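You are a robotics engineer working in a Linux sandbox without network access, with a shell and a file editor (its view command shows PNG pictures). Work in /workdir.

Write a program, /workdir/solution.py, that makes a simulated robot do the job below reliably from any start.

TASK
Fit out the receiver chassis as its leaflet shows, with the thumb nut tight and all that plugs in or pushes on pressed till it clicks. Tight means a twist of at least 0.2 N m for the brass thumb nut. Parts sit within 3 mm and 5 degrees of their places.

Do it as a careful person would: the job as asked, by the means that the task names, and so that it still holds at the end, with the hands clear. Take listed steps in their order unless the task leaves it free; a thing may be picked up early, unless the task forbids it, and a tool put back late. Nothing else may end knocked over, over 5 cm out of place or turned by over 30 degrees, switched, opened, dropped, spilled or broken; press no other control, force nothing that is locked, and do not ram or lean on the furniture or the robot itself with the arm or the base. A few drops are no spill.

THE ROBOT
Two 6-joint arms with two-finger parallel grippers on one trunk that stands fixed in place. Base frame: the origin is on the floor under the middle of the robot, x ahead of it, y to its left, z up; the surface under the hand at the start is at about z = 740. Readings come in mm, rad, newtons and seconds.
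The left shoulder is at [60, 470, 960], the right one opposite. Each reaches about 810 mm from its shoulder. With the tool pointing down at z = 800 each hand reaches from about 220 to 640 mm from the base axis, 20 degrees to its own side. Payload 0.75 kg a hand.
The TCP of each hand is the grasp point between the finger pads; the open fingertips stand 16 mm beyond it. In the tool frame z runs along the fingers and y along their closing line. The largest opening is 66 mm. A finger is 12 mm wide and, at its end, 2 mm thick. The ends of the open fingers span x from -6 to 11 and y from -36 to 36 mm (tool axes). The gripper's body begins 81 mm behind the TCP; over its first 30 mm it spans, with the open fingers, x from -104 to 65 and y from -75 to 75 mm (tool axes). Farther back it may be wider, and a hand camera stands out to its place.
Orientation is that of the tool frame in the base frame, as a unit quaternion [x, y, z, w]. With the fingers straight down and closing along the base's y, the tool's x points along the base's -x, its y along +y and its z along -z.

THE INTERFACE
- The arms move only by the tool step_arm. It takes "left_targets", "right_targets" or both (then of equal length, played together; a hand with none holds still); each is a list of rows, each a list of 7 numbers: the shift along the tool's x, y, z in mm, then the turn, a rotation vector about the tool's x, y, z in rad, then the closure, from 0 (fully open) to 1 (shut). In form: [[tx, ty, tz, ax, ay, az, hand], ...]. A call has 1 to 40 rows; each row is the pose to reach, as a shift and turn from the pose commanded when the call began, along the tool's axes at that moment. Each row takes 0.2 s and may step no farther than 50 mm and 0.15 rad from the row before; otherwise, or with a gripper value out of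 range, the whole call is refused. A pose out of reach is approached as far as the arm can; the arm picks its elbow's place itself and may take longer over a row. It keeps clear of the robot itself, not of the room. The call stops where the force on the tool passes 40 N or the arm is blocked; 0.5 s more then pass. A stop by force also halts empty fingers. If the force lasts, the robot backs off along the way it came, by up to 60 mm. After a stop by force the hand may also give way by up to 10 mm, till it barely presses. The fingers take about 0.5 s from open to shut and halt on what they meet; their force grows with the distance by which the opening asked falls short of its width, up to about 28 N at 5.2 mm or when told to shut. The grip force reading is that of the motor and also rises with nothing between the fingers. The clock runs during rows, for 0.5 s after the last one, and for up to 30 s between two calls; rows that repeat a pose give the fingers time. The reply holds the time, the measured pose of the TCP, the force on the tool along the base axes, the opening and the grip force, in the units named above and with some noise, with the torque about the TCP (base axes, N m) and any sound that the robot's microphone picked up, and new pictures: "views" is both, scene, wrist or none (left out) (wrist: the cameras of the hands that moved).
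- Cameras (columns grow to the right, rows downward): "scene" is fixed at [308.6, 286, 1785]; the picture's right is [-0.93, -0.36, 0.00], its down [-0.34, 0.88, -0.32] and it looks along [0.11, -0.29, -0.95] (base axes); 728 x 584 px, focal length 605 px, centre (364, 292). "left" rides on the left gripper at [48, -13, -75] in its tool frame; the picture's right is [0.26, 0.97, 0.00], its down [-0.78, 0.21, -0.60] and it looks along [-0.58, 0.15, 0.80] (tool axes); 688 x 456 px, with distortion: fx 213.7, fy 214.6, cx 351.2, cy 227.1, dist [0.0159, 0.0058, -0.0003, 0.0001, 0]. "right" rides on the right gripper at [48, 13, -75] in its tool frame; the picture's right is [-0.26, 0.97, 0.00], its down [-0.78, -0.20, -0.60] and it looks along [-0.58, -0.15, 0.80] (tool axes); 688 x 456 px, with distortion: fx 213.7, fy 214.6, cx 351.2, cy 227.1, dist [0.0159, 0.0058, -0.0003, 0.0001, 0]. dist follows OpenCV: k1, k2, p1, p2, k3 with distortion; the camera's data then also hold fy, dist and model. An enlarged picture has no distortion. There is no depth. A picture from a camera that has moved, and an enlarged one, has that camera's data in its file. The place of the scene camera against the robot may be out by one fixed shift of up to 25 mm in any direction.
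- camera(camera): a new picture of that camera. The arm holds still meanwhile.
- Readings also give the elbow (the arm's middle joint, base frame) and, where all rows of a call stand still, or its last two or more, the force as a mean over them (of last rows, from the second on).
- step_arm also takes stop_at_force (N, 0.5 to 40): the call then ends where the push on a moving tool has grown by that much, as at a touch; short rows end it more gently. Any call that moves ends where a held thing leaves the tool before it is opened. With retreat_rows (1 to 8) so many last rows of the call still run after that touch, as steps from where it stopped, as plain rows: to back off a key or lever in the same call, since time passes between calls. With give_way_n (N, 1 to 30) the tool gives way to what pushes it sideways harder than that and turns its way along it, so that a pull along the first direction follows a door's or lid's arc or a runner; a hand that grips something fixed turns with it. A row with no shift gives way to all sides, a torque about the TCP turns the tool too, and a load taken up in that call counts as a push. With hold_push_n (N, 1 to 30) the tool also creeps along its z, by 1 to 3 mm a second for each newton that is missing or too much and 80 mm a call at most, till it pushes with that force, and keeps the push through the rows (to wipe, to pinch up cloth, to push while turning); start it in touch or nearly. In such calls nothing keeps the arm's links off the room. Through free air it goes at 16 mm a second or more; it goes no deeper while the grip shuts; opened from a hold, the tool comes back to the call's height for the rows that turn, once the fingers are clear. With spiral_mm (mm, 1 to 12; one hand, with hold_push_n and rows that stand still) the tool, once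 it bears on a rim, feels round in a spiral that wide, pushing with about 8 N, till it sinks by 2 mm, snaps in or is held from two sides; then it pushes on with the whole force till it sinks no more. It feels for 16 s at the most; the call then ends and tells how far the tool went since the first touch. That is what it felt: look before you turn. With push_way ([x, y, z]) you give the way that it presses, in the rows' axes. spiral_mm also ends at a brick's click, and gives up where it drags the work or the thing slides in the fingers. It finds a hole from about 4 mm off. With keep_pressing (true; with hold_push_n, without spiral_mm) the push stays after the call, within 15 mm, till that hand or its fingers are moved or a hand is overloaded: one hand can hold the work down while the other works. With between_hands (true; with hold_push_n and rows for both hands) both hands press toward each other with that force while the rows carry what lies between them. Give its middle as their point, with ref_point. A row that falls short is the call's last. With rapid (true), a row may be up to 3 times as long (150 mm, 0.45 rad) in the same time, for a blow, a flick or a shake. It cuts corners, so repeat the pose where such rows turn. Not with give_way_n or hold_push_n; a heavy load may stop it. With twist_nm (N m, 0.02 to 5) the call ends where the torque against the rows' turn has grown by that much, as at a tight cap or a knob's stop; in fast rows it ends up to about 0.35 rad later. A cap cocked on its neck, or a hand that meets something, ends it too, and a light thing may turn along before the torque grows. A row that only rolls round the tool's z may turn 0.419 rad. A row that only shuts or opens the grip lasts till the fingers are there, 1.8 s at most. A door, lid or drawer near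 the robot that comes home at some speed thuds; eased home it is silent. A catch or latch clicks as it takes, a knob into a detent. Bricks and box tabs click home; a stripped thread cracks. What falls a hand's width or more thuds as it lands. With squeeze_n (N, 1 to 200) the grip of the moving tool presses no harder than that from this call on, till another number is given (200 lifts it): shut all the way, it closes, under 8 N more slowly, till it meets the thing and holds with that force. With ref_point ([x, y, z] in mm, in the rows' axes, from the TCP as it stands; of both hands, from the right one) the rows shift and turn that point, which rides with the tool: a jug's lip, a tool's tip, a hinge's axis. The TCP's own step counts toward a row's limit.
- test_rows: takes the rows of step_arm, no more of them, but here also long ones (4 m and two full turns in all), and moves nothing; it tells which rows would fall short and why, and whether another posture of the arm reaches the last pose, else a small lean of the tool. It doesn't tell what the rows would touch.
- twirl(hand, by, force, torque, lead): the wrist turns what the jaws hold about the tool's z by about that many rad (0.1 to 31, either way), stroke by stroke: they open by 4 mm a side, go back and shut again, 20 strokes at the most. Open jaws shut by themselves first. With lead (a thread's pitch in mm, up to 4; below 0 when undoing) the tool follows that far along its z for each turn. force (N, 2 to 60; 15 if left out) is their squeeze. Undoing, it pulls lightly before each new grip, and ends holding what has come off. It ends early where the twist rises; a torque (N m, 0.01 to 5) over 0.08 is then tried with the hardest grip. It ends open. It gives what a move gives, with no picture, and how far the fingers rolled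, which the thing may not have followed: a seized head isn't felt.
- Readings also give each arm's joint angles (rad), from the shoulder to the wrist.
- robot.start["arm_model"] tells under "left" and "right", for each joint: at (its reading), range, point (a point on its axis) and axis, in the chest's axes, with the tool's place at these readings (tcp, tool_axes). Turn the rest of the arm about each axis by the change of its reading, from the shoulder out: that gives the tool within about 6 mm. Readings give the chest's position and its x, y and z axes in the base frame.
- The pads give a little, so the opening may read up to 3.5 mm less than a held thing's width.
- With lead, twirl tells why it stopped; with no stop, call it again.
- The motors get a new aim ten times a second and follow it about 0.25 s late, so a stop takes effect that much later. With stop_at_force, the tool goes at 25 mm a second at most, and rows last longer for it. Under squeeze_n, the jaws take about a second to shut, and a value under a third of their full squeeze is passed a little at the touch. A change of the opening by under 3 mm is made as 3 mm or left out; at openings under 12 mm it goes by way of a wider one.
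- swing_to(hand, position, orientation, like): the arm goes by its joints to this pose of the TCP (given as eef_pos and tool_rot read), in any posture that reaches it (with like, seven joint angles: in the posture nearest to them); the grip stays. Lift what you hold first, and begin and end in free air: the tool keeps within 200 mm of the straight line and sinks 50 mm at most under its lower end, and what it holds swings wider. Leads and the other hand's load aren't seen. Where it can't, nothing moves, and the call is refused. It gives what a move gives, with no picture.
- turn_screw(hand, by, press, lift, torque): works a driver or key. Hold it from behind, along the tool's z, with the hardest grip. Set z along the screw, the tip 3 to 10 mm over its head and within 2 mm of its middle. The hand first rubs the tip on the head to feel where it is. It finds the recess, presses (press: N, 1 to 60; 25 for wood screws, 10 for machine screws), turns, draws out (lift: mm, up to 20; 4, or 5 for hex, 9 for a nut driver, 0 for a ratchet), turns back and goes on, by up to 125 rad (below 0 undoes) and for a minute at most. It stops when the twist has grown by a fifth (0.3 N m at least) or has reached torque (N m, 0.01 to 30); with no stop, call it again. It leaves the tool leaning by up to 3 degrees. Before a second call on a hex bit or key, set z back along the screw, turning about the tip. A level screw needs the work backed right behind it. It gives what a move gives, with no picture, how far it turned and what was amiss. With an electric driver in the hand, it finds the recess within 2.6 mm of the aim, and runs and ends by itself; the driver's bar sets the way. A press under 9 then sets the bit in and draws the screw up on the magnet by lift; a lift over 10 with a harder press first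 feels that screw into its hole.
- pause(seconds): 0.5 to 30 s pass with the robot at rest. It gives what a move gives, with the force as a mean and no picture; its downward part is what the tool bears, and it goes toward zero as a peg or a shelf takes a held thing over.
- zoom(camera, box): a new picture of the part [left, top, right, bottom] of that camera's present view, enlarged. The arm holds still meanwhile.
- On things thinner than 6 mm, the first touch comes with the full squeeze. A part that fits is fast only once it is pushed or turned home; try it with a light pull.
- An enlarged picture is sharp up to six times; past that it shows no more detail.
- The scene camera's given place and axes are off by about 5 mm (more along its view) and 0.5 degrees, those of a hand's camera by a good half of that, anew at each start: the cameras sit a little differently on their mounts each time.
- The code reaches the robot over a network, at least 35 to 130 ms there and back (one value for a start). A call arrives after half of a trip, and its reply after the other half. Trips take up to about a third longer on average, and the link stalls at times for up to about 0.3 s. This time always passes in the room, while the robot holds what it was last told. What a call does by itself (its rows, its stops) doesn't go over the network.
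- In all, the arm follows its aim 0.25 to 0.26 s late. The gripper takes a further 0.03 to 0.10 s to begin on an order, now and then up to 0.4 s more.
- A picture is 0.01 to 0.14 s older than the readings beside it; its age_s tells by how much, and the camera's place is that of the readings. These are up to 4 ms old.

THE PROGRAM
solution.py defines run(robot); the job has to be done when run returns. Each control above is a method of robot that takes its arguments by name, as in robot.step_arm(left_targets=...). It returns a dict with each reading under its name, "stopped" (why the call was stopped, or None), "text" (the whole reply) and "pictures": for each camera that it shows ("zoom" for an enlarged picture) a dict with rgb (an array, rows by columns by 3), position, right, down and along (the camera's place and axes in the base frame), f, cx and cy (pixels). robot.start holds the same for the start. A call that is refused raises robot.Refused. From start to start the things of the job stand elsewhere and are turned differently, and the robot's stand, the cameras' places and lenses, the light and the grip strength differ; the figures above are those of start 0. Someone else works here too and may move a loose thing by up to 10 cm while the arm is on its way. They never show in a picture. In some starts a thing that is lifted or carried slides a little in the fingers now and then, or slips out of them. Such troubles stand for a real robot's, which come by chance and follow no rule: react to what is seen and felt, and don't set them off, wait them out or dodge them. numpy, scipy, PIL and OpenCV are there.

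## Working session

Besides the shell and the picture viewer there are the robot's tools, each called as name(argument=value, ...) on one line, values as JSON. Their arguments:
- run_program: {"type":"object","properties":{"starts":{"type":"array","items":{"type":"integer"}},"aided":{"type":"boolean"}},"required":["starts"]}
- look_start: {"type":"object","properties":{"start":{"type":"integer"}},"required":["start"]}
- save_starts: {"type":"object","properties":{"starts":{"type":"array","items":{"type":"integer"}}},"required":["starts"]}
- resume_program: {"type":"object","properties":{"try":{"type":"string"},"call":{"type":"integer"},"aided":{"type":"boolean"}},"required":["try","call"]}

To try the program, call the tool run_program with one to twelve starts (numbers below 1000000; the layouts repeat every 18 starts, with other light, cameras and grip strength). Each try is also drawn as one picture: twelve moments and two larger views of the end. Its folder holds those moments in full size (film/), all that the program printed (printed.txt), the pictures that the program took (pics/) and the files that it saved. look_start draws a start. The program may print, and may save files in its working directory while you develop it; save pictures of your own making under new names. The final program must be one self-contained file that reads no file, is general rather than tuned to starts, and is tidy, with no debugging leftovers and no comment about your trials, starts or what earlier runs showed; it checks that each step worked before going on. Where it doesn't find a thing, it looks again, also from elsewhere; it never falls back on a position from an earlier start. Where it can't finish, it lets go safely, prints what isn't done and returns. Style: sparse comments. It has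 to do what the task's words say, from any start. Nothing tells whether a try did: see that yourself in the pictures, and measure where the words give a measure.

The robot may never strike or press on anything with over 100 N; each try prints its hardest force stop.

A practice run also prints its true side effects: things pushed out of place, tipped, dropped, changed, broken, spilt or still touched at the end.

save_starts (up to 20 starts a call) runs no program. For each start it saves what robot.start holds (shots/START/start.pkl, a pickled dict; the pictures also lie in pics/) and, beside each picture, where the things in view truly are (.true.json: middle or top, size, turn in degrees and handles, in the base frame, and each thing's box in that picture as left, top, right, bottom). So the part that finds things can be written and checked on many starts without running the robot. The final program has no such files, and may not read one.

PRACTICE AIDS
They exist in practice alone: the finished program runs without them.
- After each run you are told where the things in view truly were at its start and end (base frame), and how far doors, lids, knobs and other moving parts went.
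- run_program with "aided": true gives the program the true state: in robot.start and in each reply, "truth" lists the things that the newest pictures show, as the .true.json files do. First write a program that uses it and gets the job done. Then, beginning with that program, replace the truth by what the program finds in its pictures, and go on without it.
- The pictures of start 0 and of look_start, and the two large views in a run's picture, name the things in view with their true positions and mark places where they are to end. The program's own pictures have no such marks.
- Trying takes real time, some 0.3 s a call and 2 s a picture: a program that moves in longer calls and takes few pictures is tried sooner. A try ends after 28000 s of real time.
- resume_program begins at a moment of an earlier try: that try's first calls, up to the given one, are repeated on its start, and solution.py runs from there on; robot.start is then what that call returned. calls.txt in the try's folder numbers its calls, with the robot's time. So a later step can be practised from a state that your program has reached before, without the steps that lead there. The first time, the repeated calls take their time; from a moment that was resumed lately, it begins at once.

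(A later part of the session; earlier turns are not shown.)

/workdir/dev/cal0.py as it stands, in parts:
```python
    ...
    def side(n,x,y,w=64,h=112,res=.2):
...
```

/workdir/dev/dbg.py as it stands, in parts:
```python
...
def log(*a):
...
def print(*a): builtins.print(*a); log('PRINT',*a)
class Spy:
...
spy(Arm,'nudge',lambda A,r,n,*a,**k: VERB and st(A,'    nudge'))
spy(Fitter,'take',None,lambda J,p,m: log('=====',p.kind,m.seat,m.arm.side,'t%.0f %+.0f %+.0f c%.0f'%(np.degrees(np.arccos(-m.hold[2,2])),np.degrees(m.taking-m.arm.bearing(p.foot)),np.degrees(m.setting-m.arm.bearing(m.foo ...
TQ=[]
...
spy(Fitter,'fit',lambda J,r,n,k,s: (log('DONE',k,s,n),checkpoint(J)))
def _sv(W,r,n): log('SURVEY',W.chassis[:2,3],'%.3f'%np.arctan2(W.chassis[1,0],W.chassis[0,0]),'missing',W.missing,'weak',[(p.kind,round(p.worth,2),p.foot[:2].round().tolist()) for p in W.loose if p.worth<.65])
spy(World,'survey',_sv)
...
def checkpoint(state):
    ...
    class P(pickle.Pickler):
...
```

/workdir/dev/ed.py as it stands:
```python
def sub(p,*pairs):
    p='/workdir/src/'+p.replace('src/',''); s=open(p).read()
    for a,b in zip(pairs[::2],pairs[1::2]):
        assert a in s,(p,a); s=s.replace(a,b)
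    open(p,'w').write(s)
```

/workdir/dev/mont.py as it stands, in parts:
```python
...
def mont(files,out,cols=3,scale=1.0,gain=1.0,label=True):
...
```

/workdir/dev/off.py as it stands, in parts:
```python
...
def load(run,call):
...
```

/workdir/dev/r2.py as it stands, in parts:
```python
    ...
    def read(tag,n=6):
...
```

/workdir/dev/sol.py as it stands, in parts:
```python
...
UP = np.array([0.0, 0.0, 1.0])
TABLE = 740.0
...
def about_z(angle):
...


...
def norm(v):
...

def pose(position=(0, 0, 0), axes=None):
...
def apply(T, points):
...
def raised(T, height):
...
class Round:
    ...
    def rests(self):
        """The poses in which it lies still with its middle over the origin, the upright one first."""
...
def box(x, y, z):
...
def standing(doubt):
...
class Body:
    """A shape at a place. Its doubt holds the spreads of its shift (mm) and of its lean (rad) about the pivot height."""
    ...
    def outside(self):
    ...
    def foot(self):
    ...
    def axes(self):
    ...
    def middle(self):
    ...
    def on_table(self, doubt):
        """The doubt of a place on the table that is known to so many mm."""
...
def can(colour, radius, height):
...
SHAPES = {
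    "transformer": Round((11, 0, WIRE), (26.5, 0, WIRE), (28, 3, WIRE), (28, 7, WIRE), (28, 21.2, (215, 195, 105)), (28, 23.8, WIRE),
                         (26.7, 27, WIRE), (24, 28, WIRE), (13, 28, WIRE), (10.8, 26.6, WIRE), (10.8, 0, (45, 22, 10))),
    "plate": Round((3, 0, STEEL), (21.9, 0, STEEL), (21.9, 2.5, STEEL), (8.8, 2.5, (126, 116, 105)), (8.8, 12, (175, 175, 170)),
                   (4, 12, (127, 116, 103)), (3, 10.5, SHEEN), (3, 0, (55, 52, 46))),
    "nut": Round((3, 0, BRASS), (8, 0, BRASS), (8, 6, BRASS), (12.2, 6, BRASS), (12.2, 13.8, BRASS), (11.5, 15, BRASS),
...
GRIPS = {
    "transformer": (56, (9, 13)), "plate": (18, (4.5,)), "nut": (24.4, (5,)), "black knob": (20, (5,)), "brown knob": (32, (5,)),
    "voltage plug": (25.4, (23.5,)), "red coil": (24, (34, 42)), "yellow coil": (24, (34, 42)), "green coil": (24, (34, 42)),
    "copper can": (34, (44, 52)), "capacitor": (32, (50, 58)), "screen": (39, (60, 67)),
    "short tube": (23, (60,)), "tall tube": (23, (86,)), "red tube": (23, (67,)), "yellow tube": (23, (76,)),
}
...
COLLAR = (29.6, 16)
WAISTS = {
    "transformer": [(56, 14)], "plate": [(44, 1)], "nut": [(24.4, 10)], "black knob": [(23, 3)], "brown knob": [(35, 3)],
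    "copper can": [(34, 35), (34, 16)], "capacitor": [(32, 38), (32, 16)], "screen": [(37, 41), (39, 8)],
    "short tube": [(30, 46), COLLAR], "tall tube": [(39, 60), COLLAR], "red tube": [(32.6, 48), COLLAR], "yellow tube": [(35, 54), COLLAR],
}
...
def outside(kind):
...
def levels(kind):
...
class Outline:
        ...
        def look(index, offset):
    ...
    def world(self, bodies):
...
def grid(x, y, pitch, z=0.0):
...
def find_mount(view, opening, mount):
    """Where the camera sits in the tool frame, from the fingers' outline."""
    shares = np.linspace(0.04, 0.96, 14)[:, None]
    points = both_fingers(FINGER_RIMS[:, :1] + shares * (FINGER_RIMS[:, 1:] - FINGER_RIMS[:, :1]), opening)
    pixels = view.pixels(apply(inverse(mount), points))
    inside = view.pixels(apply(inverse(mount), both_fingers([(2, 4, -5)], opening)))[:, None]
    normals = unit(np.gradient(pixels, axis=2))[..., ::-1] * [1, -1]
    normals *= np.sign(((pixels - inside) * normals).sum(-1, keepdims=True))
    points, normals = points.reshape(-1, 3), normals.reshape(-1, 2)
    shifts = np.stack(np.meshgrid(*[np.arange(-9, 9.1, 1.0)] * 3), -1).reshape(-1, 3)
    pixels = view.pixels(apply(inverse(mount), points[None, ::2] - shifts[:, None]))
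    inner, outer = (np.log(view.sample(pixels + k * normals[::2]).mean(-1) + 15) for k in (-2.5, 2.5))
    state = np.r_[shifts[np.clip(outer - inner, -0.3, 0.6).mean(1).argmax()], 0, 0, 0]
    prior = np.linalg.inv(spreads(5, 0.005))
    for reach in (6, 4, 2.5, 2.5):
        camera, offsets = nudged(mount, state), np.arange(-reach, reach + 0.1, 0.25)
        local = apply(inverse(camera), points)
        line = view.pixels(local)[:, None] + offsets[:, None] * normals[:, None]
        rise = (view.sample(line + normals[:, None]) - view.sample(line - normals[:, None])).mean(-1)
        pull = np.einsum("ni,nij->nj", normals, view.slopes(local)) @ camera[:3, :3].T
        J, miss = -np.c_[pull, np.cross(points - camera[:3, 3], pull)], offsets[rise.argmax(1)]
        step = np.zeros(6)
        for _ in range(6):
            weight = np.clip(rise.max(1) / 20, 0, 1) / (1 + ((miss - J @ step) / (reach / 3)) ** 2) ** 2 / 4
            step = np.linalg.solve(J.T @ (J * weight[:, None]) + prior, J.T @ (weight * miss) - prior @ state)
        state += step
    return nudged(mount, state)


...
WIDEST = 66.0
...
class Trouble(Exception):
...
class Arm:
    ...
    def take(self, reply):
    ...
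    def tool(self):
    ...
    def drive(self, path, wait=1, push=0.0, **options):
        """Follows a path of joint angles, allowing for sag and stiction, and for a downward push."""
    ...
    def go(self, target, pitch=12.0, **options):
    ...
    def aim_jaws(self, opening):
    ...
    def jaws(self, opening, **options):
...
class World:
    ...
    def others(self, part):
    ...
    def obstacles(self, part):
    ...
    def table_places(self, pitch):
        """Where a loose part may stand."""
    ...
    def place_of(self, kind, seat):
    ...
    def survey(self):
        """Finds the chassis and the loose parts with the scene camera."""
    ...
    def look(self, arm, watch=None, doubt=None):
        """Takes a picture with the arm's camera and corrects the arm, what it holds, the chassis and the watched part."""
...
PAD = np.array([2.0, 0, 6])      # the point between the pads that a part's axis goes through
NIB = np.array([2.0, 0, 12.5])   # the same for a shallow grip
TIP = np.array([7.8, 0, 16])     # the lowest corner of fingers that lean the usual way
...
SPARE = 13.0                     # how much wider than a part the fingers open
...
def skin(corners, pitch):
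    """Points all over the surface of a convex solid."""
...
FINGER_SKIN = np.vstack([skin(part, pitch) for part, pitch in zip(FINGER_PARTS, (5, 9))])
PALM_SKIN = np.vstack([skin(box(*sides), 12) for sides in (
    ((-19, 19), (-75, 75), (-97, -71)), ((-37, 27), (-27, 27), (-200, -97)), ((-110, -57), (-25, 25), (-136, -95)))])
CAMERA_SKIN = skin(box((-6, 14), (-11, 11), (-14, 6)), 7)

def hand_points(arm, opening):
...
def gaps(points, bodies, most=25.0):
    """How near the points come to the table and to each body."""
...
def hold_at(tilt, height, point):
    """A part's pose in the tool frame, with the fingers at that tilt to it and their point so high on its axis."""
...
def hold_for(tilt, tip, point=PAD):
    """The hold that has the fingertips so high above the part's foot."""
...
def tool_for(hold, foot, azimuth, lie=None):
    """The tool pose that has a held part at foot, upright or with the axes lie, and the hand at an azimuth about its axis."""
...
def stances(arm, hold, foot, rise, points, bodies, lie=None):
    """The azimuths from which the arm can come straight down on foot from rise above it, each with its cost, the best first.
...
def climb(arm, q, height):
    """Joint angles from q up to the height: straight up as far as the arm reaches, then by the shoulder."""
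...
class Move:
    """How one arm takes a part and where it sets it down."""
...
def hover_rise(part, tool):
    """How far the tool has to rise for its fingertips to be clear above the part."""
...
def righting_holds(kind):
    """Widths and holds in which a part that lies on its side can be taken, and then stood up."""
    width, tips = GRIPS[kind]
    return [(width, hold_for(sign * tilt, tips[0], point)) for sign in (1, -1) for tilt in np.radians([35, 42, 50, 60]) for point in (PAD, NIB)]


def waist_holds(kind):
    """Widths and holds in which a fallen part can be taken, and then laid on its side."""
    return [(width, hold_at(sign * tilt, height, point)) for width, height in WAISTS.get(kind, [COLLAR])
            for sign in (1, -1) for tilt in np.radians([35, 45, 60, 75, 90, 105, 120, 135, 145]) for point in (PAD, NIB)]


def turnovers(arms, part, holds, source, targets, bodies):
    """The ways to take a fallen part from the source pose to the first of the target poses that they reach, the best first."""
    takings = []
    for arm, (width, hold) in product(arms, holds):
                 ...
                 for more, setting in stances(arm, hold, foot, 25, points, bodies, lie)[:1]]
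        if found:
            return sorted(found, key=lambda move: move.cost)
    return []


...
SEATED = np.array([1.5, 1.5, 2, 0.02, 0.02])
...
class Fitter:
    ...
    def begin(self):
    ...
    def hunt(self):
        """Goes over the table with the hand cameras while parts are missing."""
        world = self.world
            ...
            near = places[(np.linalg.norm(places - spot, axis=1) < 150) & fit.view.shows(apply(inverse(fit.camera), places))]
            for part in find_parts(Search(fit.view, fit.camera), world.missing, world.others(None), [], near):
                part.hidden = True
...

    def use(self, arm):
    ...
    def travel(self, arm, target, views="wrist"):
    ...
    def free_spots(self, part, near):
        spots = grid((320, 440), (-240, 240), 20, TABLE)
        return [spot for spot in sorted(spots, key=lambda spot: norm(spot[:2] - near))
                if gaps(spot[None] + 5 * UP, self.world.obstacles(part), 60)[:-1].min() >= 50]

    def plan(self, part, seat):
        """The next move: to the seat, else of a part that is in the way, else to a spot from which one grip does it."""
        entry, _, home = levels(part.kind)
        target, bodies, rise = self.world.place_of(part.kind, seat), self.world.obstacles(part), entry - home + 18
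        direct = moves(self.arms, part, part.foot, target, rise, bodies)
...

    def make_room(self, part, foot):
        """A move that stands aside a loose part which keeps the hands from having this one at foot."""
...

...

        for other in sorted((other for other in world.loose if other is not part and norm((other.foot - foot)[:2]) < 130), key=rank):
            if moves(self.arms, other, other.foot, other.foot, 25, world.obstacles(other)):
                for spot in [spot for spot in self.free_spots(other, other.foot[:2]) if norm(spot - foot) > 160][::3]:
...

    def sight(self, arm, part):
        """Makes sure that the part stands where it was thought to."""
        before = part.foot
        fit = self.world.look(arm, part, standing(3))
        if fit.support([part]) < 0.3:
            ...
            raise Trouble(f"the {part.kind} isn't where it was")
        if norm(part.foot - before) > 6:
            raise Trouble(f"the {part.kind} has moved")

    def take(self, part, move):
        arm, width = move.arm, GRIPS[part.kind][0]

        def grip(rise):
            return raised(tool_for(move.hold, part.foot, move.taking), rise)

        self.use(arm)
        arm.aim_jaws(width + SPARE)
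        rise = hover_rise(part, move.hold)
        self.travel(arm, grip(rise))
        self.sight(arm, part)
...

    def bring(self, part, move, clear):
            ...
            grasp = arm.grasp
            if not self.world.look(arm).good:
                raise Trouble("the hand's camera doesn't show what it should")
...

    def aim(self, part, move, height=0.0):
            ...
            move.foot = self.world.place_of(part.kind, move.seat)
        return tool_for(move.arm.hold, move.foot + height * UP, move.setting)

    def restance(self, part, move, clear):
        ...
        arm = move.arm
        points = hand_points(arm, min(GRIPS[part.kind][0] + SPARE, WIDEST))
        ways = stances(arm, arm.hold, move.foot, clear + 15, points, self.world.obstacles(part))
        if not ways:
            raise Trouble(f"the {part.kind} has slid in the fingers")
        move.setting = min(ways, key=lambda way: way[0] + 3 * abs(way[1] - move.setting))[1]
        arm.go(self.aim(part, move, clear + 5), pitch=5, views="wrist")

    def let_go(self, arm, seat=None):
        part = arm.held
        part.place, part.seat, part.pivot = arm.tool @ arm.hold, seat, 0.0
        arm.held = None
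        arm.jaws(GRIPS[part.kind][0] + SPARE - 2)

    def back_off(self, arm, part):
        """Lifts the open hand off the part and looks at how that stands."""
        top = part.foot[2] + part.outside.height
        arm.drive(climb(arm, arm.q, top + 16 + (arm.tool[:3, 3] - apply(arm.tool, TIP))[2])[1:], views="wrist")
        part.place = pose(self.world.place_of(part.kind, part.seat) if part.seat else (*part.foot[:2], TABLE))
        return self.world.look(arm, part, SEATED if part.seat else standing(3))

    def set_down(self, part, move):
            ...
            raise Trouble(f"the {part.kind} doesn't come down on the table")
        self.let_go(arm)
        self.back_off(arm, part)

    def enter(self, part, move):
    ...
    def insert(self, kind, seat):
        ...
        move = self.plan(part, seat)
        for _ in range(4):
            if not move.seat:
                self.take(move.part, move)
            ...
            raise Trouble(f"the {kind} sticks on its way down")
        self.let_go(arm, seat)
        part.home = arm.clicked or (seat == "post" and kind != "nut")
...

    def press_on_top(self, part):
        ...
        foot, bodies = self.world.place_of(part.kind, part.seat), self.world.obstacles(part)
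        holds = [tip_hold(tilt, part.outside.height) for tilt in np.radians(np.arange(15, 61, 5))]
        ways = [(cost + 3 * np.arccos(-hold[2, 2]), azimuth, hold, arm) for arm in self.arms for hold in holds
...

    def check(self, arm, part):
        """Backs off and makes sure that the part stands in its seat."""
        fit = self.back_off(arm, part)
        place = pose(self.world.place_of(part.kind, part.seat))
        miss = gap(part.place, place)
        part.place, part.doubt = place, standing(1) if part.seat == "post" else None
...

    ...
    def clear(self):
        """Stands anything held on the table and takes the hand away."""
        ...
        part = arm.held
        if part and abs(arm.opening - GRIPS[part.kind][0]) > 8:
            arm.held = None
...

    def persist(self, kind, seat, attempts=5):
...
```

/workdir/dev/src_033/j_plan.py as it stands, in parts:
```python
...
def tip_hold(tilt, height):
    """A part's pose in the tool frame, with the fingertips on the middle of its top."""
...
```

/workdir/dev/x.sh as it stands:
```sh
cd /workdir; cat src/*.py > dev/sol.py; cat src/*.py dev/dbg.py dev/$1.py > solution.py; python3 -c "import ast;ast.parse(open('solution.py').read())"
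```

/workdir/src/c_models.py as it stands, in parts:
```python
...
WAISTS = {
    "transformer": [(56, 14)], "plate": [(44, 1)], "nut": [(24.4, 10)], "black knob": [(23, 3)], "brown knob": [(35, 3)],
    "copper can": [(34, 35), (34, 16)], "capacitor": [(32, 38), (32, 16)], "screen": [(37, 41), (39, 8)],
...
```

```bash
cd /workdir; python3 - <<'E'
import sys; sys.path.insert(0,'dev')
from ed import sub
sub('j_plan.py','''PALM_SKIN = np.vstack([skin(box(*sides), 12) for sides in (
    ((-19, 19), (-75, 75), (-97, -71)), ((-37, 27), (-27, 27), (-200, -97)), ((-110, -57), (-25, 25), (-136, -95)))])
''','''PALM_SKIN = np.vstack([skin(corners, 12) for corners in (
    box((-19, 19), (-75, 75), (-97, -71)), box((-37, 27), (-27, 27), (-200, -97)),
    box((-104, -57), (-25, 25), (-95,)) + box((-113, -57), (-25, 25), (-116, -136)))])
''','''    return [(width, hold_for(sign * tilt, tips[0], point)) for sign in (1, -1) for tilt in np.radians([35, 42, 50, 60]) for point in (PAD, NIB)]
''','''    return [(width, hold_for(sign * tilt, tips[0], point))
            for sign, tilt, point in product((1, -1), np.radians(np.arange(35, 61, 5)), (PAD, NIB))]
''','''    return [(width, hold_at(sign * tilt, height, point)) for width, height in WAISTS.get(kind, [COLLAR])
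            for sign in (1, -1) for tilt in np.radians([35, 45, 60, 75, 90, 105, 120, 135, 145]) for point in (PAD, NIB)]
''','''    tilts = np.radians([35, 42, 50, 70, 90, 110, 130, 138, 145])
    return [(width, hold_at(sign * tilt, height, point))
            for (width, height), sign, tilt, point in product(WAISTS.get(kind, [COLLAR]), (1, -1), tilts, (PAD, NIB))]


def laid(kind, spots):
    """Poses of a part that lies on its side at the spots."""
    return [pose(spot, about_z(yaw)) @ rest for spot in spots for rest in outside(kind).rests if abs(rest[2, 2]) < 0.3
            for yaw in np.radians(np.arange(0, 360, 45))]
''','''to the first of the target poses that they reach, the best first."""''','''to the target poses, the best one for each."""''',
'''        if found:
            return sorted(found, key=lambda move: move.cost)
    return []
''','''        if found:
            yield min(found, key=lambda move: move.cost)
''')
sub('k_job.py','world.others(None), [], near):','world.others(None), [], near, True):',
'''        spots = grid((320, 440), (-240, 240), 20, TABLE)
        return [spot for spot in sorted(spots, key=lambda spot: norm(spot[:2] - near))
                if gaps(spot[None] + 5 * UP, self.world.obstacles(part), 60)[:-1].min() >= 50]
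''','''        spots, room = grid((320, 440), (-240, 240), 20, TABLE), max(50, part.fallen * part.outside.reach + 10)
        return [spot for spot in sorted(spots, key=lambda spot: norm(spot[:2] - near))
                if gaps(spot[None] + 5 * UP, self.world.obstacles(part), 80)[:-1].min() >= room]
''',
'''        entry, _, home = levels(part.kind)
        target, bodies''','''        if part.fallen:
            return self.plan_righting(part)
        entry, _, home = levels(part.kind)
        target, bodies''',
'''    def make_room(self''','''    def plan_righting(self, part):
        """The move that stands a fallen part up, else one that lays it where the next move can."""
        bodies, spots = self.world.obstacles(part), self.free_spots(part, (360, np.copysign(180, part.foot[1])))

        def righting(source, targets):
            return next(turnovers(self.arms, part, righting_holds(part.kind), source, map(pose, targets), bodies), None)

        def both_costs(relay):
            then = righting(pose(relay.foot, relay.lie), spots[:1])
            return relay.cost + (then.cost if then else 100)

        targets = laid(part.kind, spots[:1] + spots[6::20])
        move = righting(part.place, spots[::5]) or min(
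            turnovers(self.arms, part, waist_holds(part.kind), part.place, targets, bodies), key=both_costs, default=None)
        if move is None:
            raise Trouble(f"no hand gets at the fallen {part.kind}")
        return move

    def make_room(self''',
'''        for other in sorted((other for other in world.loose if other is not part and norm((other.foot - foot)[:2]) < 130), key=rank):
            if moves''','''        near = [other for other in world.loose if other is not part and norm((other.foot - foot)[:2]) < 130]
        for other in sorted(near, key=rank):
            if other.fallen:
                return self.plan_righting(other)
            if moves''',
'''stands where it was thought to."""
        before = part.foot
        fit = self.world.look(arm, part, standing(3))''','''is where it was thought to be."""
        before = part.middle
        fit = self.world.look(arm, part, part.on_table(3))''','norm(part.foot - before) > 6','norm(part.middle - before) > 6',
'''        arm, width = move.arm, GRIPS[part.kind][0]

        def grip(rise):
            return raised(tool_for(move.hold, part.foot, move.taking), rise)

        self.use(arm)
        arm.aim_jaws(width + SPARE)
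        rise = hover_rise(part, move.hold)
''','''        arm, width = move.arm, move.width

        def grip(rise):
            return raised(tool_for(move.hold, part.foot, move.taking, part.axes), rise)

        self.use(arm)
        arm.aim_jaws(width + SPARE)
        rise = hover_rise(part, grip(0))
''',
'if not self.world.look(arm).good:','if not self.world.look(arm).good and move.seat:',
'move.foot + height * UP, move.setting)','move.foot + height * UP, move.setting, move.lie)',
'''        points = hand_points(arm, min(GRIPS[part.kind][0] + SPARE, WIDEST))
        ways = stances(arm, arm.hold, move.foot, clear + 15, points, self.world.obstacles(part))
''','''        points = hand_points(arm, move.width + SPARE)
        ways = stances(arm, arm.hold, move.foot, clear + 15, points, self.world.obstacles(part), move.lie)
''',
'''    def let_go(self, arm, seat=None):
        part = arm.held
        part.place, part.seat, part.pivot = arm.tool @ arm.hold, seat, 0.0
        arm.held = None
        arm.jaws(GRIPS[part.kind][0] + SPARE - 2)

    def back_off(self, arm, part):
        """Lifts the open hand off the part and looks at how that stands."""
        top = part.foot[2] + part.outside.height
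        arm.drive(climb(arm, arm.q, top + 16 + (arm.tool[:3, 3] - apply(arm.tool, TIP))[2])[1:], views="wrist")
        part.place = pose(self.world.place_of(part.kind, part.seat) if part.seat else (*part.foot[:2], TABLE))
        return self.world.look(arm, part, SEATED if part.seat else standing(3))
''','''    def let_go(self, part, move):
        arm = move.arm
        part.place, part.seat, part.pivot = arm.tool @ arm.hold, move.seat, 0.0
        arm.held = None
        arm.jaws(move.width + SPARE - 2)

    def back_off(self, arm, part, place):
        """Lifts the open hand off the part and looks at it, from the place where it should be."""
        arm.drive(climb(arm, arm.q, arm.tool[2, 3] + hover_rise(part, arm.tool))[1:], views="wrist")
        part.place = place
        return self.world.look(arm, part, SEATED if part.seat else part.on_table(3))
''',
'''        self.let_go(arm)
        self.back_off(arm, part)
''','''        self.let_go(part, move)
        self.back_off(arm, part, pose((*part.foot[:2], move.foot[2]), move.lie))
        part.doubt = part.on_table(1)
''','self.let_go(arm, seat)','self.let_go(part, move)',
'''        for _ in range(4):
            if not move.seat:''','''        for _ in range(6):
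            if not move.seat:''',
'holds = [tip_hold(tilt, part.outside.height) for','holds = [hold_at(tilt, part.outside.height, TIP) for',
'''        fit = self.back_off(arm, part)
        place = pose(self.world.place_of(part.kind, part.seat))
''','''        fit = self.back_off(arm, part, pose(self.world.place_of(part.kind, part.seat)))
        place = pose(self.world.place_of(part.kind, part.seat))
''',
'''        if part and abs(arm.opening - GRIPS[part.kind][0]) > 8:''','''        if part and arm.opening < 8:''',
'''            points = hand_points(arm, min(GRIPS[part.kind][0] + SPARE, WIDEST))
            for spot in self.free_spots(part, (370, 0.5 * arm.tool[1, 3])):
                ways = stances(arm, arm.hold, spot, 25, points, self.world.obstacles(part))
                if ways:
                    self.set_down(part, Move(0, arm, part, arm.hold, None, ways[0][1], spot))
                    break
''','''            points, spots = hand_points(arm, arm.opening + SPARE), self.free_spots(part, (370, 0.5 * arm.tool[1, 3]))
            for place in [pose(spot) for spot in spots] + laid(part.kind, spots[::10]):
                ways = stances(arm, arm.hold, place[:3, 3], 25, points, self.world.obstacles(part), place[:3, :3])
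                if ways:
                    self.set_down(part, Move(0, arm, part, arm.opening + 1.5, arm.hold, None, ways[0][1], place[:3, 3], place[:3, :3]))
                    break
''')
sub('../dev/dbg.py',"np.degrees(np.arccos(-m.hold[2,2])),","np.degrees(np.arctan2(-m.hold[0,2],-m.hold[2,2])),",",m.cost),p.foot,m.foot))",",m.cost),p.foot,m.foot,'' if m.lie is None else f'axis {p.axes[:,2]} -> {m.lie[:,2]}'))",
"[(p.kind,round(p.worth,2),p.foot[:2].round().tolist()) for p in W.loose if p.worth<.65]","[(p.kind,round(float(p.worth),2),p.middle.round().tolist(),p.axes[:,2].round(1).tolist()) for p in W.loose if p.worth<.7 or p.fallen]")
E
cat src/*.py > dev/sol.py
cat > dev/t_right.py <<'E'
import sys,time; sys.path.insert(0,'/workdir/dev')
from off import *
def show(m): return f'{m.arm.side[0]}{np.degrees(np.arctan2(-m.hold[0,2],-m.hold[2,2])):.0f}/{m.cost:.0f}'
def chain(J,part):
    s=''; t=time.process_time()
    for k in range(5):
        if not part.fallen: break
        try: m=J.plan_righting(part)
        except Trouble as e: s+=' FAIL'; break
        part.place=pose(m.foot,m.lie); s+=f' {show(m)}->{part.middle[:2].round()} y{np.degrees(np.arctan2(m.lie[1,2],m.lie[0,2])):.0f}'
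    return s+' %.0fs'%(time.process_time()-t)
if __name__=='__main__':
  J=load('033_start35',800); w=J.world; w.parts=[p for p in w.parts if p.seat]
  for kind,spot,yaw,r in (('red tube',(818,277),-5,1),('brown knob',(418,-240),-164,1),('black knob',(418,-240),30,1),('black knob',(600,-240),30,2),('nut',(500,300),30,3),('nut',(500,300),30,1),('plate',(500,300),30,1),('red coil',(600,300),90,1),('red coil',(600,300),90,2),('screen',(700,-280),100,1),('screen',(700,-280),0,1)):
    part=Body(kind,SHAPES[kind],pose((*spot,TABLE),about_z(np.radians(yaw)))@outside(kind).rests[r]); print(kind,spot,yaw,r,chain(J,part),flush=True)
E
python3 dev/t_right.py
```

```text
red tube (818, 277) -5 1  l138/17->[380. 160.] y-90 l50/2->[360. 180.] y0 8s
brown knob (418, -240) -164 1  r55/16->[ 360. -180.] y0 0s
black knob (418, -240) 30 1  r90/10->[ 360. -180.] y0 r55/22->[ 360. -180.] y0 9s
black knob (600, -240) 30 2  r-130/14->[ 360. -180.] y90 r55/22->[ 360. -180.] y0 8s
nut (500, 300) 30 3  FAIL 1s
nut (500, 300) 30 1  l55/14->[360. 180.] y0 1s
plate (500, 300) 30 1  FAIL 1s
red coil (600, 300) 90 1  l90/5->[360. 240.] y0 l50/6->[360. 180.] y0 14s
red coil (600, 300) 90 2  l-110/3->[360. 180.] y90 l-55/7->[360. 180.] y0 9s
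screen (700, -280) 100 1  r-90/13->[360. -80.] y-90 r-35/1->[ 360. -180.] y0 19s
screen (700, -280) 0 1  r110/2->[ 360. -180.] y90 r45/2->[ 360. -180.] y0 19s
```

```bash
cd /workdir; python3 - <<'E'
import sys; sys.path.insert(0,'dev')
from ed import sub
sub('c_models.py','"nut": [(24.4, 10)]','"nut": [(24.4, 10), (24.4, 4)]')
E
cat > dev/xl.py <<'E'

# experiment helpers: lay parts down at random
def spots_for(J,part,rng):
    w=J.world; P=w.table_places(15); P=P[(P[:,0]>330)&(P[:,0]<740)&(P[:,1]>-310)&(P[:,1]<370)]; rng.shuffle(P)
    return [p for p in P[:300] if gaps(p[None]+5*UP,w.obstacles(part),90)[:-1].min()>=part.outside.reach+8][:12]
def topple(J,part,rng,invert=False,drop=8):
    w=J.world; spots=spots_for(J,part,rng)
    if invert: targets=[pose(s)@outside(part.kind).rests[-1] for s in spots]; holds=waist_holds(part.kind)
    else:
        targets=laid(part.kind,spots); targets=[targets[i] for i in rng.permutation(len(targets))[:30]]; holds=righting_holds(part.kind)
    m=next(turnovers(J.arms,part,holds,part.place,[raised(T,drop) for T in targets],w.obstacles(part)),None)
    if m is None: log('NOTOPPLE',part.kind); return False
    J.take(part,m); J.travel(m.arm,J.aim(part,m,10)); m.arm.go(J.aim(part,m,0)); J.let_go(part,m)
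    J.back_off(m.arm,part,pose((*part.foot[:2],m.foot[2]-drop),m.lie))
    log('LAID',part.kind,part.middle,part.axes[:,2].round(1)); return True
def experiment(robot,steps,pinv=.3):
    rng=np.random.default_rng(int(abs(robot.start['left_eef_pos'][0])*10))
    J=Fitter(robot); J.begin()
    def tighten(part): part.home=True; J.check(J.busy,part)
    J.tighten=tighten
    for step in steps:
        for kind in dict.fromkeys(k for k,_ in step):
            for part in [p for p in J.world.loose if p.kind==kind]:
                if kind=='plate': continue
                try:
                    if topple(J,part,rng,drop=3) and outside(kind).rests[-1][2,2]<-.9 and kind!='transformer' and rng.random()<pinv: topple(J,part,rng,True,2)
                except Trouble as e: log('TOPPLE TROUBLE',e); J.clear()
        J.clear(); J.world.survey(); J.hunt(); J.tighten=None; checkpoint(J); J.tighten=tighten
        for job in step:
            try:
                del J.tighten
                Fitter.tighten=lambda J,part: tighten(part)
                J.persist(*job)
            except Trouble as e: print('FAILED',job,e); J.clear()
            J.tighten=tighten
    J.clear()
E
python3 - <<'E'
s=open('/workdir/dev/xl.py').read()
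a=s.index('def experiment')
s=s[:a]+'''def _tighten(J,part): part.home=True; J.check(J.busy,part)
def experiment(robot,steps,pinv=.3):
    rng=np.random.default_rng(int(abs(robot.start['left_eef_pos'][0])*10))
    Fitter.tighten=_tighten
    J=Fitter(robot); J.begin()
    for step in steps:
        for kind in dict.fromkeys(k for k,_ in step):
            for part in [p for p in J.world.loose if p.kind==kind and kind!='plate']:
                try:
                    if topple(J,part,rng,drop=3) and outside(kind).rests[-1][2,2]<-.9 and kind!='transformer' and rng.random()<pinv: topple(J,part,rng,True,2)
                except Trouble as e: log('TOPPLE TROUBLE',e); J.clear()
        J.clear(); J.world.survey(); J.hunt(); checkpoint(J)
        for job in step:
            try: J.persist(*job)
            except Trouble as e: print('FAILED',job,e); J.clear()
    J.clear()
'''
open('/workdir/dev/xl.py','w').write(s)
open('/workdir/dev/l1.py','w').write(s+'''
def main(robot): experiment(robot,[[("black knob","volume"),("green coil","short"),("red tube","ECH3")]],0)
''')
E
sh dev/x.sh l1
```

```text
(no output)
```

run_program(starts=[0])

```text
start 0: the program ran to its end; ended at 921 s after 381 calls; force stops 0; side effects: none; picture: runs/034_start0/film.png
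truly, at the start (base frame, mm): ring transformer middle [380.0, 247.0, 754.0], turned -77.0 degrees; clamping plate middle [361.0, 328.0, 746.0], turned -119.0 degrees; brass thumb nut middle [405.0, 131.0, 747.0], turned -73.0 degrees; small black knob middle [395.0, -87.0, 749.0], turned -129.0 degrees; small black knob middle [368.0, -219.0, 749.0], turned -116.0 degrees; brown tuning knob middle [398.0, -280.0, 749.0], turned -107.0 degrees; cream voltage plug middle [450.0, 277.0, 758.0], turned -56.0 degrees; red coil middle [518.0, -191.0, 769.0], turned -52.0 degrees; yellow coil middle [577.0, -276.0, 769.0], turned -33.0 degrees; green coil middle [496.0, -270.0, 769.0], turned 38.0 degrees; copper coil can middle [577.0, -201.0, 775.0], turned 66.0 degrees; copper coil can middle [587.0, 350.0, 775.0], turned 85.0 degrees; big blue capacitor middle [577.0, 241.0, 778.0], turned 127.0 degrees; short clear tube middle [642.0, 248.0, 778.0], turned 168.0 degrees; short clear tube middle [644.0, -218.0, 778.0], turned -155.0 degrees; silver screening can middle [704.0, -206.0, 781.0], turned -94.0 degrees
truly, at the end (base frame, mm): ring transformer middle [380.0, 247.0, 754.0], turned -77.0 degrees; clamping plate middle [361.0, 328.0, 746.0], turned -119.0 degrees; brass thumb nut middle [405.0, 131.0, 747.0], turned -73.0 degrees; small black knob middle [309.0, 150.0, 751.0], turned -126.0 degrees; small black knob middle [376.0, -247.0, 751.0], turned 45.0 degrees; brown tuning knob middle [398.0, -280.0, 749.0], turned -107.0 degrees; cream voltage plug middle [450.0, 279.0, 758.0], turned -59.0 degrees; red coil middle [518.0, -191.0, 769.0], turned -52.0 degrees; yellow coil middle [577.0, -276.0, 769.0], turned -33.0 degrees; green coil middle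 [479.0, 59.0, 817.0], turned -90.0 degrees; copper coil can middle [577.0, -201.0, 775.0], turned 66.0 degrees; copper coil can middle [587.0, 350.0, 775.0], turned 85.0 degrees; big blue capacitor middle [577.0, 241.0, 778.0], turned 127.0 degrees; short clear tube middle [642.0, 248.0, 778.0], turned 168.0 degrees; short clear tube middle [644.0, -218.0, 778.0], turned -155.0 degrees; silver screening can middle [704.0, -206.0, 781.0], turned -94.0 degrees
black knob: the black knob isn't in the fingers
black knob: the black knob isn't where it was
black knob: the black knob isn't in the fingers
black knob: the black knob isn't in the fingers
black knob: the black knob isn't where it was
FAILED ('black knob', 'volume') the black knob isn't where it was
```

```bash
cd /workdir; cat dev/lr.sh; sh dev/lr.sh 034_start0 20 400 | grep -v "bear\|settle" | cut -c1-190 | awk 'NR<150'
```

```text
# lr.sh RUNDIR from to
sed 's/  */ /g; s/\[ /[/g; s/ \]/]/g' /workdir/runs/$1/log.txt | awk -F'[][]' -v a=$2 -v b=$3 '$2>=a && $2<=b' | cut -c1-${4:-190}
[20] look r ov 0.67 ch 0.63/551 d 9.6 43
[21] look r ov 0.71 ch 0.69/616 d 1.5 8
[22] look r ov 0.65 ch 0.63/580 d 0.8 5
[23] look r ov 0.69 ch 0.72/574 d 0.9 3
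[23] ===== black knob None left t55 +389 +22 c23 [402.3 -93.4 740.] [326.7 363. 755.2] axis [-0. -0. 1.] -> [1. 0. -0.2]
[27] look l ov 0.74 ch 0.70/48 d 1.8 5 | black knob 0.80/66 d [0.7 -0.4 0.]
[29] look l ov 0.74 ch 0.55/19 d 0.4 1 | black knob 0.78/81 d [0.1 0.1 0.]
[32] jaws F [-1. 3.6 2.8] op 18.9 tcp [395.7 -89.2 760.6]
[33] look l ov 0.79 ch 0.80/47 d 0.3 2 | held 0.81/54 [0.1 0.1 -0.1] [3. -23.]
[37] jaws F [-1.5 0. 0.5] op 30.8 tcp [350.2 363.4 758.8]
[38] look l ov 0.81 ch 0.00/0 d 1.5 2 | black knob 0.78/47 d [-3.2 -1.6 0.5]
[38] LAID black knob [333.8 362.1 751.3] [1. 0. -0.2]
[38] ===== black knob None right t55 +292 -33 c18 [375.3 -225.4 740.] [386.8 -258.3 755.2] axis [-0. 0. 1.] -> [-0.7 0.7 -0.2]
[39] * left hand out of reach, approached as far as the arm can: row 14 (row 14: joint 5 at its end (1 is at the shoulder); short by 20.0 mm and 0.0 rad)
[41] look r ov 0.79 ch 0.55/32 d 1.5 5 | black knob 0.89/64 d [0.5 -0.8 -0.]
[43] look r ov 0.76 ch 0.61/16 d 0.2 1 | black knob 0.80/70 d [0.4 -0.4 -0.]
[46] jaws F [-1.5 -2.5 1.4] op 18.9 tcp [368.3 -222. 760.9]
[47] look r ov 0.67 ch 0.49/39 d 0.3 1 | held 0.75/53 [-0.1 -0.4 0.2] [-2. -5.]
[50] jaws F [-0.4 -0.3 1.3] op 31.1 tcp [372.2 -242.3 761.]
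[51] look r ov 0.76 ch 0.65/40 d 0.6 4 | black knob 0.69/43 d [1.4 -2.1 0.4]
[51] LAID black knob [383.3 -253.3 751.3] [-0.7 0.7 -0.2]
[51] ===== green coil None right t60 +36 +324 c22 [503.2 -276.6 740.] [455.5 -280.9 759.2] axis [-0. -0. 1.] -> [0. 1. -0.1]
[52] look r ov 0.67 ch 0.61/125 d 0.8 4 | green coil 0.63/135 d [-0.2 -0.1 0.]
[53] look r ov 0.70 ch 0.00/0 d 0.3 1 | green coil 0.56/164 d [-0.1 -0.1 0.]
[55] jaws F [-1.7 0.2 2.2] op 22.8 tcp [498.9 -285.3 788.4]
[56] look r ov 0.69 ch 0.59/103 d 0.2 2 | held 0.65/129 [0.1 -0.1 0.1] [4. 7.]
[59] jaws F [-3.6 -4.8 5.4] op 34.6 tcp [452.7 -232.9 765.2]
[60] look r ov 0.57 ch 0.65/18 d 0.7 3 | green coil 0.28/100 d [0.3 1.8 -0.1]
[60] LAID green coil [455.1 -251. 754.1] [0. 1. -0.1]
[60] ===== red tube None left t60 +25 +65 c5 [679.3 305.7 740.] [380.2 17.7 757.7] axis [-0. -0. 1.] -> [-0.7 -0.7 0.]
[63] look l ov 0.84 ch 0.00/0 d 0.8 2 | red tube 0.84/70 d [0.1 -0.1 -0.]
[65] look l ov 0.73 ch 0.00/0 d 0.3 2 | red tube 0.81/123 d [-0.2 -0.1 -0.]
[67] jaws F [-0.2 0.6 2.9] op 22.0 tcp [668.9 304. 821.7]
[68] look l ov 0.78 ch 0.00/0 d 0.3 1 | held 0.83/108 [0.3 0. 0.2] [-10. -21.]
[72] jaws F [0.5 1.4 0.5] op 33.6 tcp [319.7 -36.6 768.5]
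[73] look l ov 0.74 ch 0.69/90 d 1.2 3 | red tube 0.78/118 d [-0.7 1.4 -0.1]
[73] LAID red tube [348.1 -8.6 755.9] [-0.7 -0.7 0.]
[86] SURVEY [550.5 18.] 0.000 missing [] weak [('green coil', 1.05, [448.0, -250.0, 754.0], [0.0, 1.0, -0.1]), ('plate', 1.0, [369.0, 320.0, 746.0], [0.0, -0.0, -1.0]), ('red tube', 0.95, [3
[86] ===== black knob None left t90 +22 +51 c11 [325.1 361.5 752.4] [326.3 146.3 752.2] axis [1. 0. -0.2] -> [-0.7 -0.7 -0.2]
[87] look l ov 0.82 ch 0.00/0 d 0.7 2 | black knob 0.82/44 d [-0.1 0.4 -0.]
[89] look l ov 0.78 ch 0.00/0 d 0.4 1 | black knob 0.90/52 d [0. 0.1 -0.1]
[93] jaws F [3. 0.1 -0.7] op 22.8 tcp [332. 362.4 765.2]
[94] look l ov 0.82 ch 0.00/0 d 0.1 2 | held 0.92/30 [0.3 -0. 0.2] [2. -20.]
[95] look l ov 0.54 ch 0.00/0 d 0.7 3 | held 0.92/30 [0.3 -0. 0.2] [2. -20.]
[96] look l ov 0.48 ch 0.00/0 d 0.1 1 | held 0.93/30 [0.2 -0. 0.2] [2. -17.]
[102] lower (-1.5) n 6 [0.7 0.3 -1.9] [-3.6 4.5 19.6]
[103] jaws F [-1.8 1.9 1.] op 33.9 tcp [321. 141.5 763.4]
[104] look l ov 0.68 ch 0.00/0 d 0.3 1 | black knob 0.82/48 d [0. 0.1 -0.]
[104] ===== black knob None left t55 +50 +56 c23 [327. 146.7 752.2] [360. 160. 740.] axis [-0.7 -0.7 -0.2] -> [0. 0. 1.]
[105] * left hand out of reach, approached as far as the arm can: row 9 (row 9: the arm would meet the robot's body; short by 4.0 mm and 0.07 rad)
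[105] look l ov 0.73 ch 0.71/171 d 0.4 2 | black knob 0.84/34 d [0.7 0.4 0.1]
[106] * left hand out of reach, approached as far as the arm can: row 1 (row 1: the arm would meet the robot's body; short by 3.0 mm and 0.017 rad)
[107] * left hand out of reach, approached as far as the arm can: row 2 (row 2: the arm would meet the robot's body; short by 5.0 mm and 0.017 rad)
[108] * left hand out of reach, approached as far as the arm can: row 2 (row 2: the arm would meet the robot's body; short by 6.0 mm and 0.017 rad)
[109] * left hand out of reach, approached as far as the arm can: row 2 (row 2: the arm would meet the robot's body; short by 5.0 mm and 0.017 rad)
[110] * left hand out of reach, approached as far as the arm can: row 2 (row 2: the arm would meet the robot's body; short by 5.0 mm and 0.017 rad)
[111] * left hand out of reach, approached as far as the arm can: row 2 (row 2: the arm would meet the robot's body; short by 5.0 mm and 0.017 rad)
[112] * left hand out of reach, approached as far as the arm can: row 2 (row 2: the arm would meet the robot's body; short by 6.0 mm and 0.017 rad)
[113] * left hand out of reach, approached as far as the arm can: row 1 (row 1: the arm would meet the robot's body; short by 5.0 mm and 0.017 rad)
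[113] look l ov 0.74 ch 0.72/177 d 0.3 2 | black knob 0.81/36 d [0.2 -0.1 0.]
[114] * left hand out of reach, approached as far as the arm can: row 2 (row 2: the arm would meet the robot's body; short by 6.0 mm and 0.0 rad)
[115] * left hand out of reach, approached as far as the arm can: row 1 (row 1: the arm would meet the robot's body; short by 3.0 mm and 0.0 rad)
[116] * left hand out of reach, approached as far as the arm can: row 2 (row 2: the arm would meet the robot's body; short by 6.0 mm and 0.0 rad)
[117] * left hand out of reach, approached as far as the arm can: row 2 (row 2: the arm would meet the robot's body; short by 6.0 mm and 0.0 rad)
[118] * left hand out of reach, approached as far as the arm can: row 1 (row 1: the arm would meet the robot's body; short by 3.0 mm and 0.0 rad)
[119] * left hand out of reach, approached as far as the arm can: row 2 (row 2: the arm would meet the robot's body; short by 6.0 mm and 0.0 rad)
[120] * left hand out of reach, approached as far as the arm can: row 1 (row 1: the arm would meet the robot's body; short by 3.0 mm and 0.0 rad)
[121] jaws F [-1. 3.4 1.5] op 0.0 tcp [311.8 134.8 808.5]
[121] PRINT black knob: the black knob isn't in the fingers
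[122] jaws F [0.1 2.8 0.8] op 12.9 tcp [312.3 134.6 808.9]
[135] SURVEY [550.5 18.] -0.000 missing [] weak [('green coil', 1.04, [448.0, -250.0, 754.0], [0.0, 1.0, -0.1]), ('plate', 1.02, [369.0, 320.0, 746.0], [0.0, 0.0, -1.0]), ('red tube', 0.95, 
[135] ===== black knob None left t-130 +331 +51 c13 [324.5 144.9 757.9] [326.3 146.3 752.2] axis [0. 0. -1.] -> [-0.7 -0.7 -0.2]
[137] look l ov 0.60 ch 0.77/33 d 1.1 2 | black knob 0.40/48 d [-1.5 -2.8 0.]
[139] look l ov 0.52 ch 0.87/12 d 0.4 1 | black knob 0.33/56 d [-0.1 -1.4 0.]
[141] jaws F [1.1 0.6 0.8] op 22.4 tcp [324.5 149.3 763.6]
[142] look l ov 0.66 ch 0.72/22 d 0.3 2 | held 0.13/30 [-0.7 -0. -1.7] [1. -155.] REHOLD
[144] look l ov 0.80 ch 0.00/0 d 0.7 2 | held 0.59/28 [0.1 -0.1 0.] [0. -9.]
[145] look l ov 0.71 ch 0.00/0 d 0.2 1 | held 0.58/29 [0.1 -0.1 -0.] [1. -9.]
[153] lower (-1.5) n 8 [2.2 -3.3 -0.1] [2.8 -9.8 19.8]
[154] jaws F [2. -4.8 16.1] op 34.6 tcp [327. 153.1 754.1]
[155] look l ov 0.64 ch 0.00/0 d 0.2 1 | black knob 0.08/24 d [1.2 0.2 0.2]
[155] ===== black knob None left t55 +50 +56 c23 [329.7 143.2 752.4] [360. 160. 740.] axis [-0.7 -0.7 -0.2] -> [0. 0. 1.]
[156] * left hand out of reach, approached as far as the arm can: row 32 (row 32: the arm would meet the robot's body; short by 7.0 mm and 0.087 rad)
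[156] look l ov 0.70 ch 0.77/188 d 0.6 2 | black knob 0.08/36 d [-0.9 1.7 0.1]
[156] PRINT black knob: the black knob isn't where it was
[169] SURVEY [550.5 18.] 0.000 missing [] weak [('black knob', 1.26, [309.0, 148.0, 749.0], [0.0, -0.0, -1.0]), ('green coil', 1.04, [448.0, -250.0, 754.0], [0.0, 1.0, -0.1]), ('plate', 1.03
[169] ===== black knob None left t-130 +232 +51 c13 [309.2 148.3 757.9] [326.3 146.3 752.2] axis [0. -0. -1.] -> [-0.7 -0.7 -0.2]
[171] look l ov 0.71 ch 0.84/29 d 1.2 2 | black knob 0.93/53 d [-0.1 0.1 -0.]
[173] * left hand out of reach, approached as far as the arm can: row 4 (row 4: the arm would meet the robot's body; short by 7.0 mm and 0.0 rad)|the left wrist leant o
[173] look l ov 0.72 ch 0.85/31 d 0.4 1 | black knob 0.91/53 d [0.1 -0.1 0.]
[174] * left hand out of reach, approached as far as the arm can: row 2 (row 2: the arm would meet the robot's body; short by 5.0 mm and 0.017 rad)
[175] * left hand out of reach, approached as far as the arm can: row 2 (row 2: the arm would meet the robot's body; short by 5.0 mm and 0.017 rad)
[176] * left hand out of reach, approached as far as the arm can: row 2 (row 2: the arm would meet the robot's body; short by 5.0 mm and 0.017 rad)
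[177] * left hand out of reach, approached as far as the arm can: row 2 (row 2: the arm would meet the robot's body; short by 5.0 mm and 0.017 rad)
[178] * left hand out of reach, approached as far as the arm can: row 2 (row 2: the arm would meet the robot's body; short by 5.0 mm and 0.017 rad)
[179] * left hand out of reach, approached as far as the arm can: row 2 (row 2: the arm would meet the robot's body; short by 5.0 mm and 0.017 rad)
[180] * left hand out of reach, approached as far as the arm can: row 2 (row 2: the arm would meet the robot's body; short by 5.0 mm and 0.017 rad)
[181] * the left wrist leant on something, up to 5 N
[181] jaws F [-0.3 2.3 2.4] op 21.7 tcp [300.1 147.7 774.2]
[182] * the left wrist leant on something, up to 6 N
[182] look l ov 0.68 ch 0.83/51 d 0.2 1 | held 0.95/41 [0.1 0.2 0.2] [-4. -1.]
[183] look l ov 0.85 ch 0.00/0 d 0.1 1 | held 0.96/42 [0.2 0.1 0.2] [-4. -1.]
[184] look l ov 0.84 ch 0.00/0 d 0.1 1 | held 0.95/42 [0.2 0.2 0.2] [-4. -2.]
[190] lower (-1.5) n 6 [-0.1 -1.6 -2.] [-4.1 6.4 18.7]
[191] jaws F [-0.9 0.4 0.4] op 33.6 tcp [336.6 155.3 761.6]
[192] look l ov 0.81 ch 0.00/0 d 0.3 1 | black knob 0.81/46 d [2. -1.8 -0.]
[192] ===== black knob None left t55 +51 +56 c23 [328.2 142.9 752.2] [360. 160. 740.] axis [-0.7 -0.7 -0.2] -> [0. 0. 1.]
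[193] * left hand out of reach, approached as far as the arm can: row 33 (row 33: the arm would meet the robot's body; short by 6.0 mm and 0.087 rad)
[193] look l ov 0.75 ch 0.75/217 d 0.7 1 | black knob 0.77/37 d [0.2 1. 0.1]
[194] * left hand out of reach, approached as far as the arm can: row 2 (row 2: the arm would meet the robot's body; short by 6.0 mm and 0.035 rad)
[195] * left hand out of reach, approached as far as the arm can: row 2 (row 2: the arm would meet the robot's body; short by 7.0 mm and 0.035 rad)
[196] * left hand out of reach, approached as far as the arm can: row 2 (row 2: the arm would meet the robot's body; short by 6.0 mm and 0.035 rad)
[197] * left hand out of reach, approached as far as the arm can: row 2 (row 2: the arm would meet the robot's body; short by 6.0 mm and 0.035 rad)
[198] * left hand out of reach, approached as far as the arm can: row 2 (row 2: the arm would meet the robot's body; short by 6.0 mm and 0.035 rad)
[199] * left hand out of reach, approached as far as the arm can: row 2 (row 2: the arm would meet the robot's body; short by 6.0 mm and 0.035 rad)
[200] * left hand out of reach, approached as far as the arm can: row 2 (row 2: the arm would meet the robot's body; short by 5.0 mm and 0.035 rad)
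[201] * left hand out of reach, approached as far as the arm can: row 1 (row 1: the arm would meet the robot's body; short by 5.0 mm and 0.0 rad)
[201] look l ov 0.75 ch 0.73/222 d 0.3 2 | black knob 0.80/36 d [-0. -0. -0.]
[202] * left hand out of reach, approached as far as the arm can: row 4 (row 4: the arm would meet the robot's body; short by 6.0 mm and 0.017 rad)
[203] * left hand out of reach, approached as far as the arm can: row 1 (row 1: the arm would meet the robot's body; short by 3.0 mm and 0.0 rad)
[204] * left hand out of reach, approached as far as the arm can: row 2 (row 2: the arm would meet the robot's body; short by 6.0 mm and 0.017 rad)
[205] * left hand out of reach, approached as far as the arm can: row 2 (row 2: the arm would meet the robot's body; short by 5.0 mm and 0.017 rad)
[206] * left hand out of reach, approached as far as the arm can: row 2 (row 2: the arm would meet the robot's body; short by 5.0 mm and 0.017 rad)
[207] * left hand out of reach, approached as far as the arm can: row 1 (row 1: the arm would meet the robot's body; short by 3.0 mm and 0.0 rad)
[208] * left hand out of reach, approached as far as the arm can: row 2 (row 2: the arm would meet the robot's body; short by 6.0 mm and 0.017 rad)
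[209] jaws F [0.3 1. 0.7] op 0.0 tcp [310.9 130.8 800.3]
[209] PRINT black knob: the black knob isn't in the fingers
[210] jaws F [-0.2 0.5 1.1] op 12.9 tcp [310.9 130.1 800.]
[223] SURVEY [550.5 18.] 0.000 missing [] weak [('green coil', 1.04, [448.0, -250.0, 754.0], [0.0, 1.0, -0.1]), ('plate', 1.01, [369.0, 320.0, 746.0], [0.0, 0.0, -1.0]), ('red tube', 0.94, [
[223] ===== black knob None left t90 +52 +51 c12 [319.1 143.9 752.1] [326.3 146.3 752.2] axis [0.6 -0.8 -0.2] -> [-0.7 -0.7 -0.2]
[225] look l ov 0.77 ch 0.80/95 d 0.4 1 | black knob 0.52/42 d [0.3 -0.6 -0.1]
[226] look l ov 0.64 ch 0.00/0 d 0.3 1 | black knob 0.47/52 d [0.3 -0.6 -0.1]
[229] jaws F [3.4 -3.4 -0.5] op 17.5 tcp [324. 136.8 763.1]
[230] look l ov 0.82 ch 0.79/25 d 0.3 2 | held 0.04/18 [-0.9 0.9 2.1] [-5. -32.] REHOLD
[231] look l ov 0.62 ch 0.00/0 d 0.1 2 | held 0.44/20 [-0. 0. -0.] [1. 1.]
[232] look l ov 0.55 ch 0.00/0 d 0.2 1 | held 0.44/20 [-0.1 0. -0.] [-0. 10.] REHOLD
[235] lower (-1.5) n 3 [-0.9 0.7 -1.1] [-1.1 1. 5.7]
[236] jaws F [-0.3 -0.3 -0.6] op 34.3 tcp [320.5 143.8 761.6]
[237] look l ov 0.53 ch 0.00/0 d 0.1 1 | black knob 0.51/42 d [1.3 0.6 0.2]
[237] ===== black knob None left t55 +50 +56 c25 [326.7 147.5 752.4] [360. 160. 740.] axis [-0.8 -0.5 -0.2] -> [0. 0. 1.]
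[238] * left hand out of reach, approached as far as the arm can: row 8 (row 8: the arm would meet the robot's body; short by 7.0 mm and 0.122 rad)
[238] look l ov 0.69 ch 0.67/121 d 0.4 2 | black knob 0.48/37 d [1.1 1.4 0.3]
[239] * left hand out of reach, approached as far as the arm can: row 2 (row 2: the arm would meet the robot's body; short by 6.0 mm and 0.035 rad)
[240] * left hand out of reach, approached as far as the arm can: row 2 (row 2: the arm would meet the robot's body; short by 6.0 mm and 0.035 rad)
[241] * left hand out of reach, approached as far as the arm can: row 1 (row 1: the arm would meet the robot's body; short by 3.0 mm and 0.017 rad)
[242] * left hand out of reach, approached as far as the arm can: row 2 (row 2: the arm would meet the robot's body; short by 5.0 mm and 0.035 rad)
[243] * left hand out of reach, approached as far as the arm can: row 2 (row 2: the arm would meet the robot's body; short by 6.0 mm and 0.035 rad)
[244] * left hand out of reach, approached as far as the arm can: row 2 (row 2: the arm would meet the robot's body; short by 6.0 mm and 0.035 rad)
[245] * left hand out of reach, approached as far as the arm can: row 2 (row 2: the arm would meet the robot's body; short by 5.0 mm and 0.035 rad)
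```

```bash
cd /workdir; ls runs/034_start0/film | head -20; python3 - <<'E'
import sys; sys.path.insert(0,'dev')
from mont import mont
import cv2,glob
from PIL import Image
import numpy as np
f=sorted(glob.glob('runs/034_start0/pics/*_scene.png'))
g=sorted(glob.glob('runs/033_start40/pics/*_scene.png'))
ims=[np.clip(np.array(Image.open(x).convert('RGB'))*1.5,0,255).astype(np.uint8) for x in (f[1],g[1])]
mont(ims,'/workdir/pics/m.png',2,1,1,False)
E
grep -h "leant\|out of reach" runs/03[123]_*/log.txt | cut -c1-150 | sed 's/^\[[0-9]*\]//; s/[0-9]\+/N/g' | sort | uniq -c
```

```text
00_0s.png
01_34s.png
02_85s.png
03_116s.png
04_152s.png
05_203s.png
06_294s.png
07_377s.png
08_472s.png
09_582s.png
10_752s.png
11_921s.png
```

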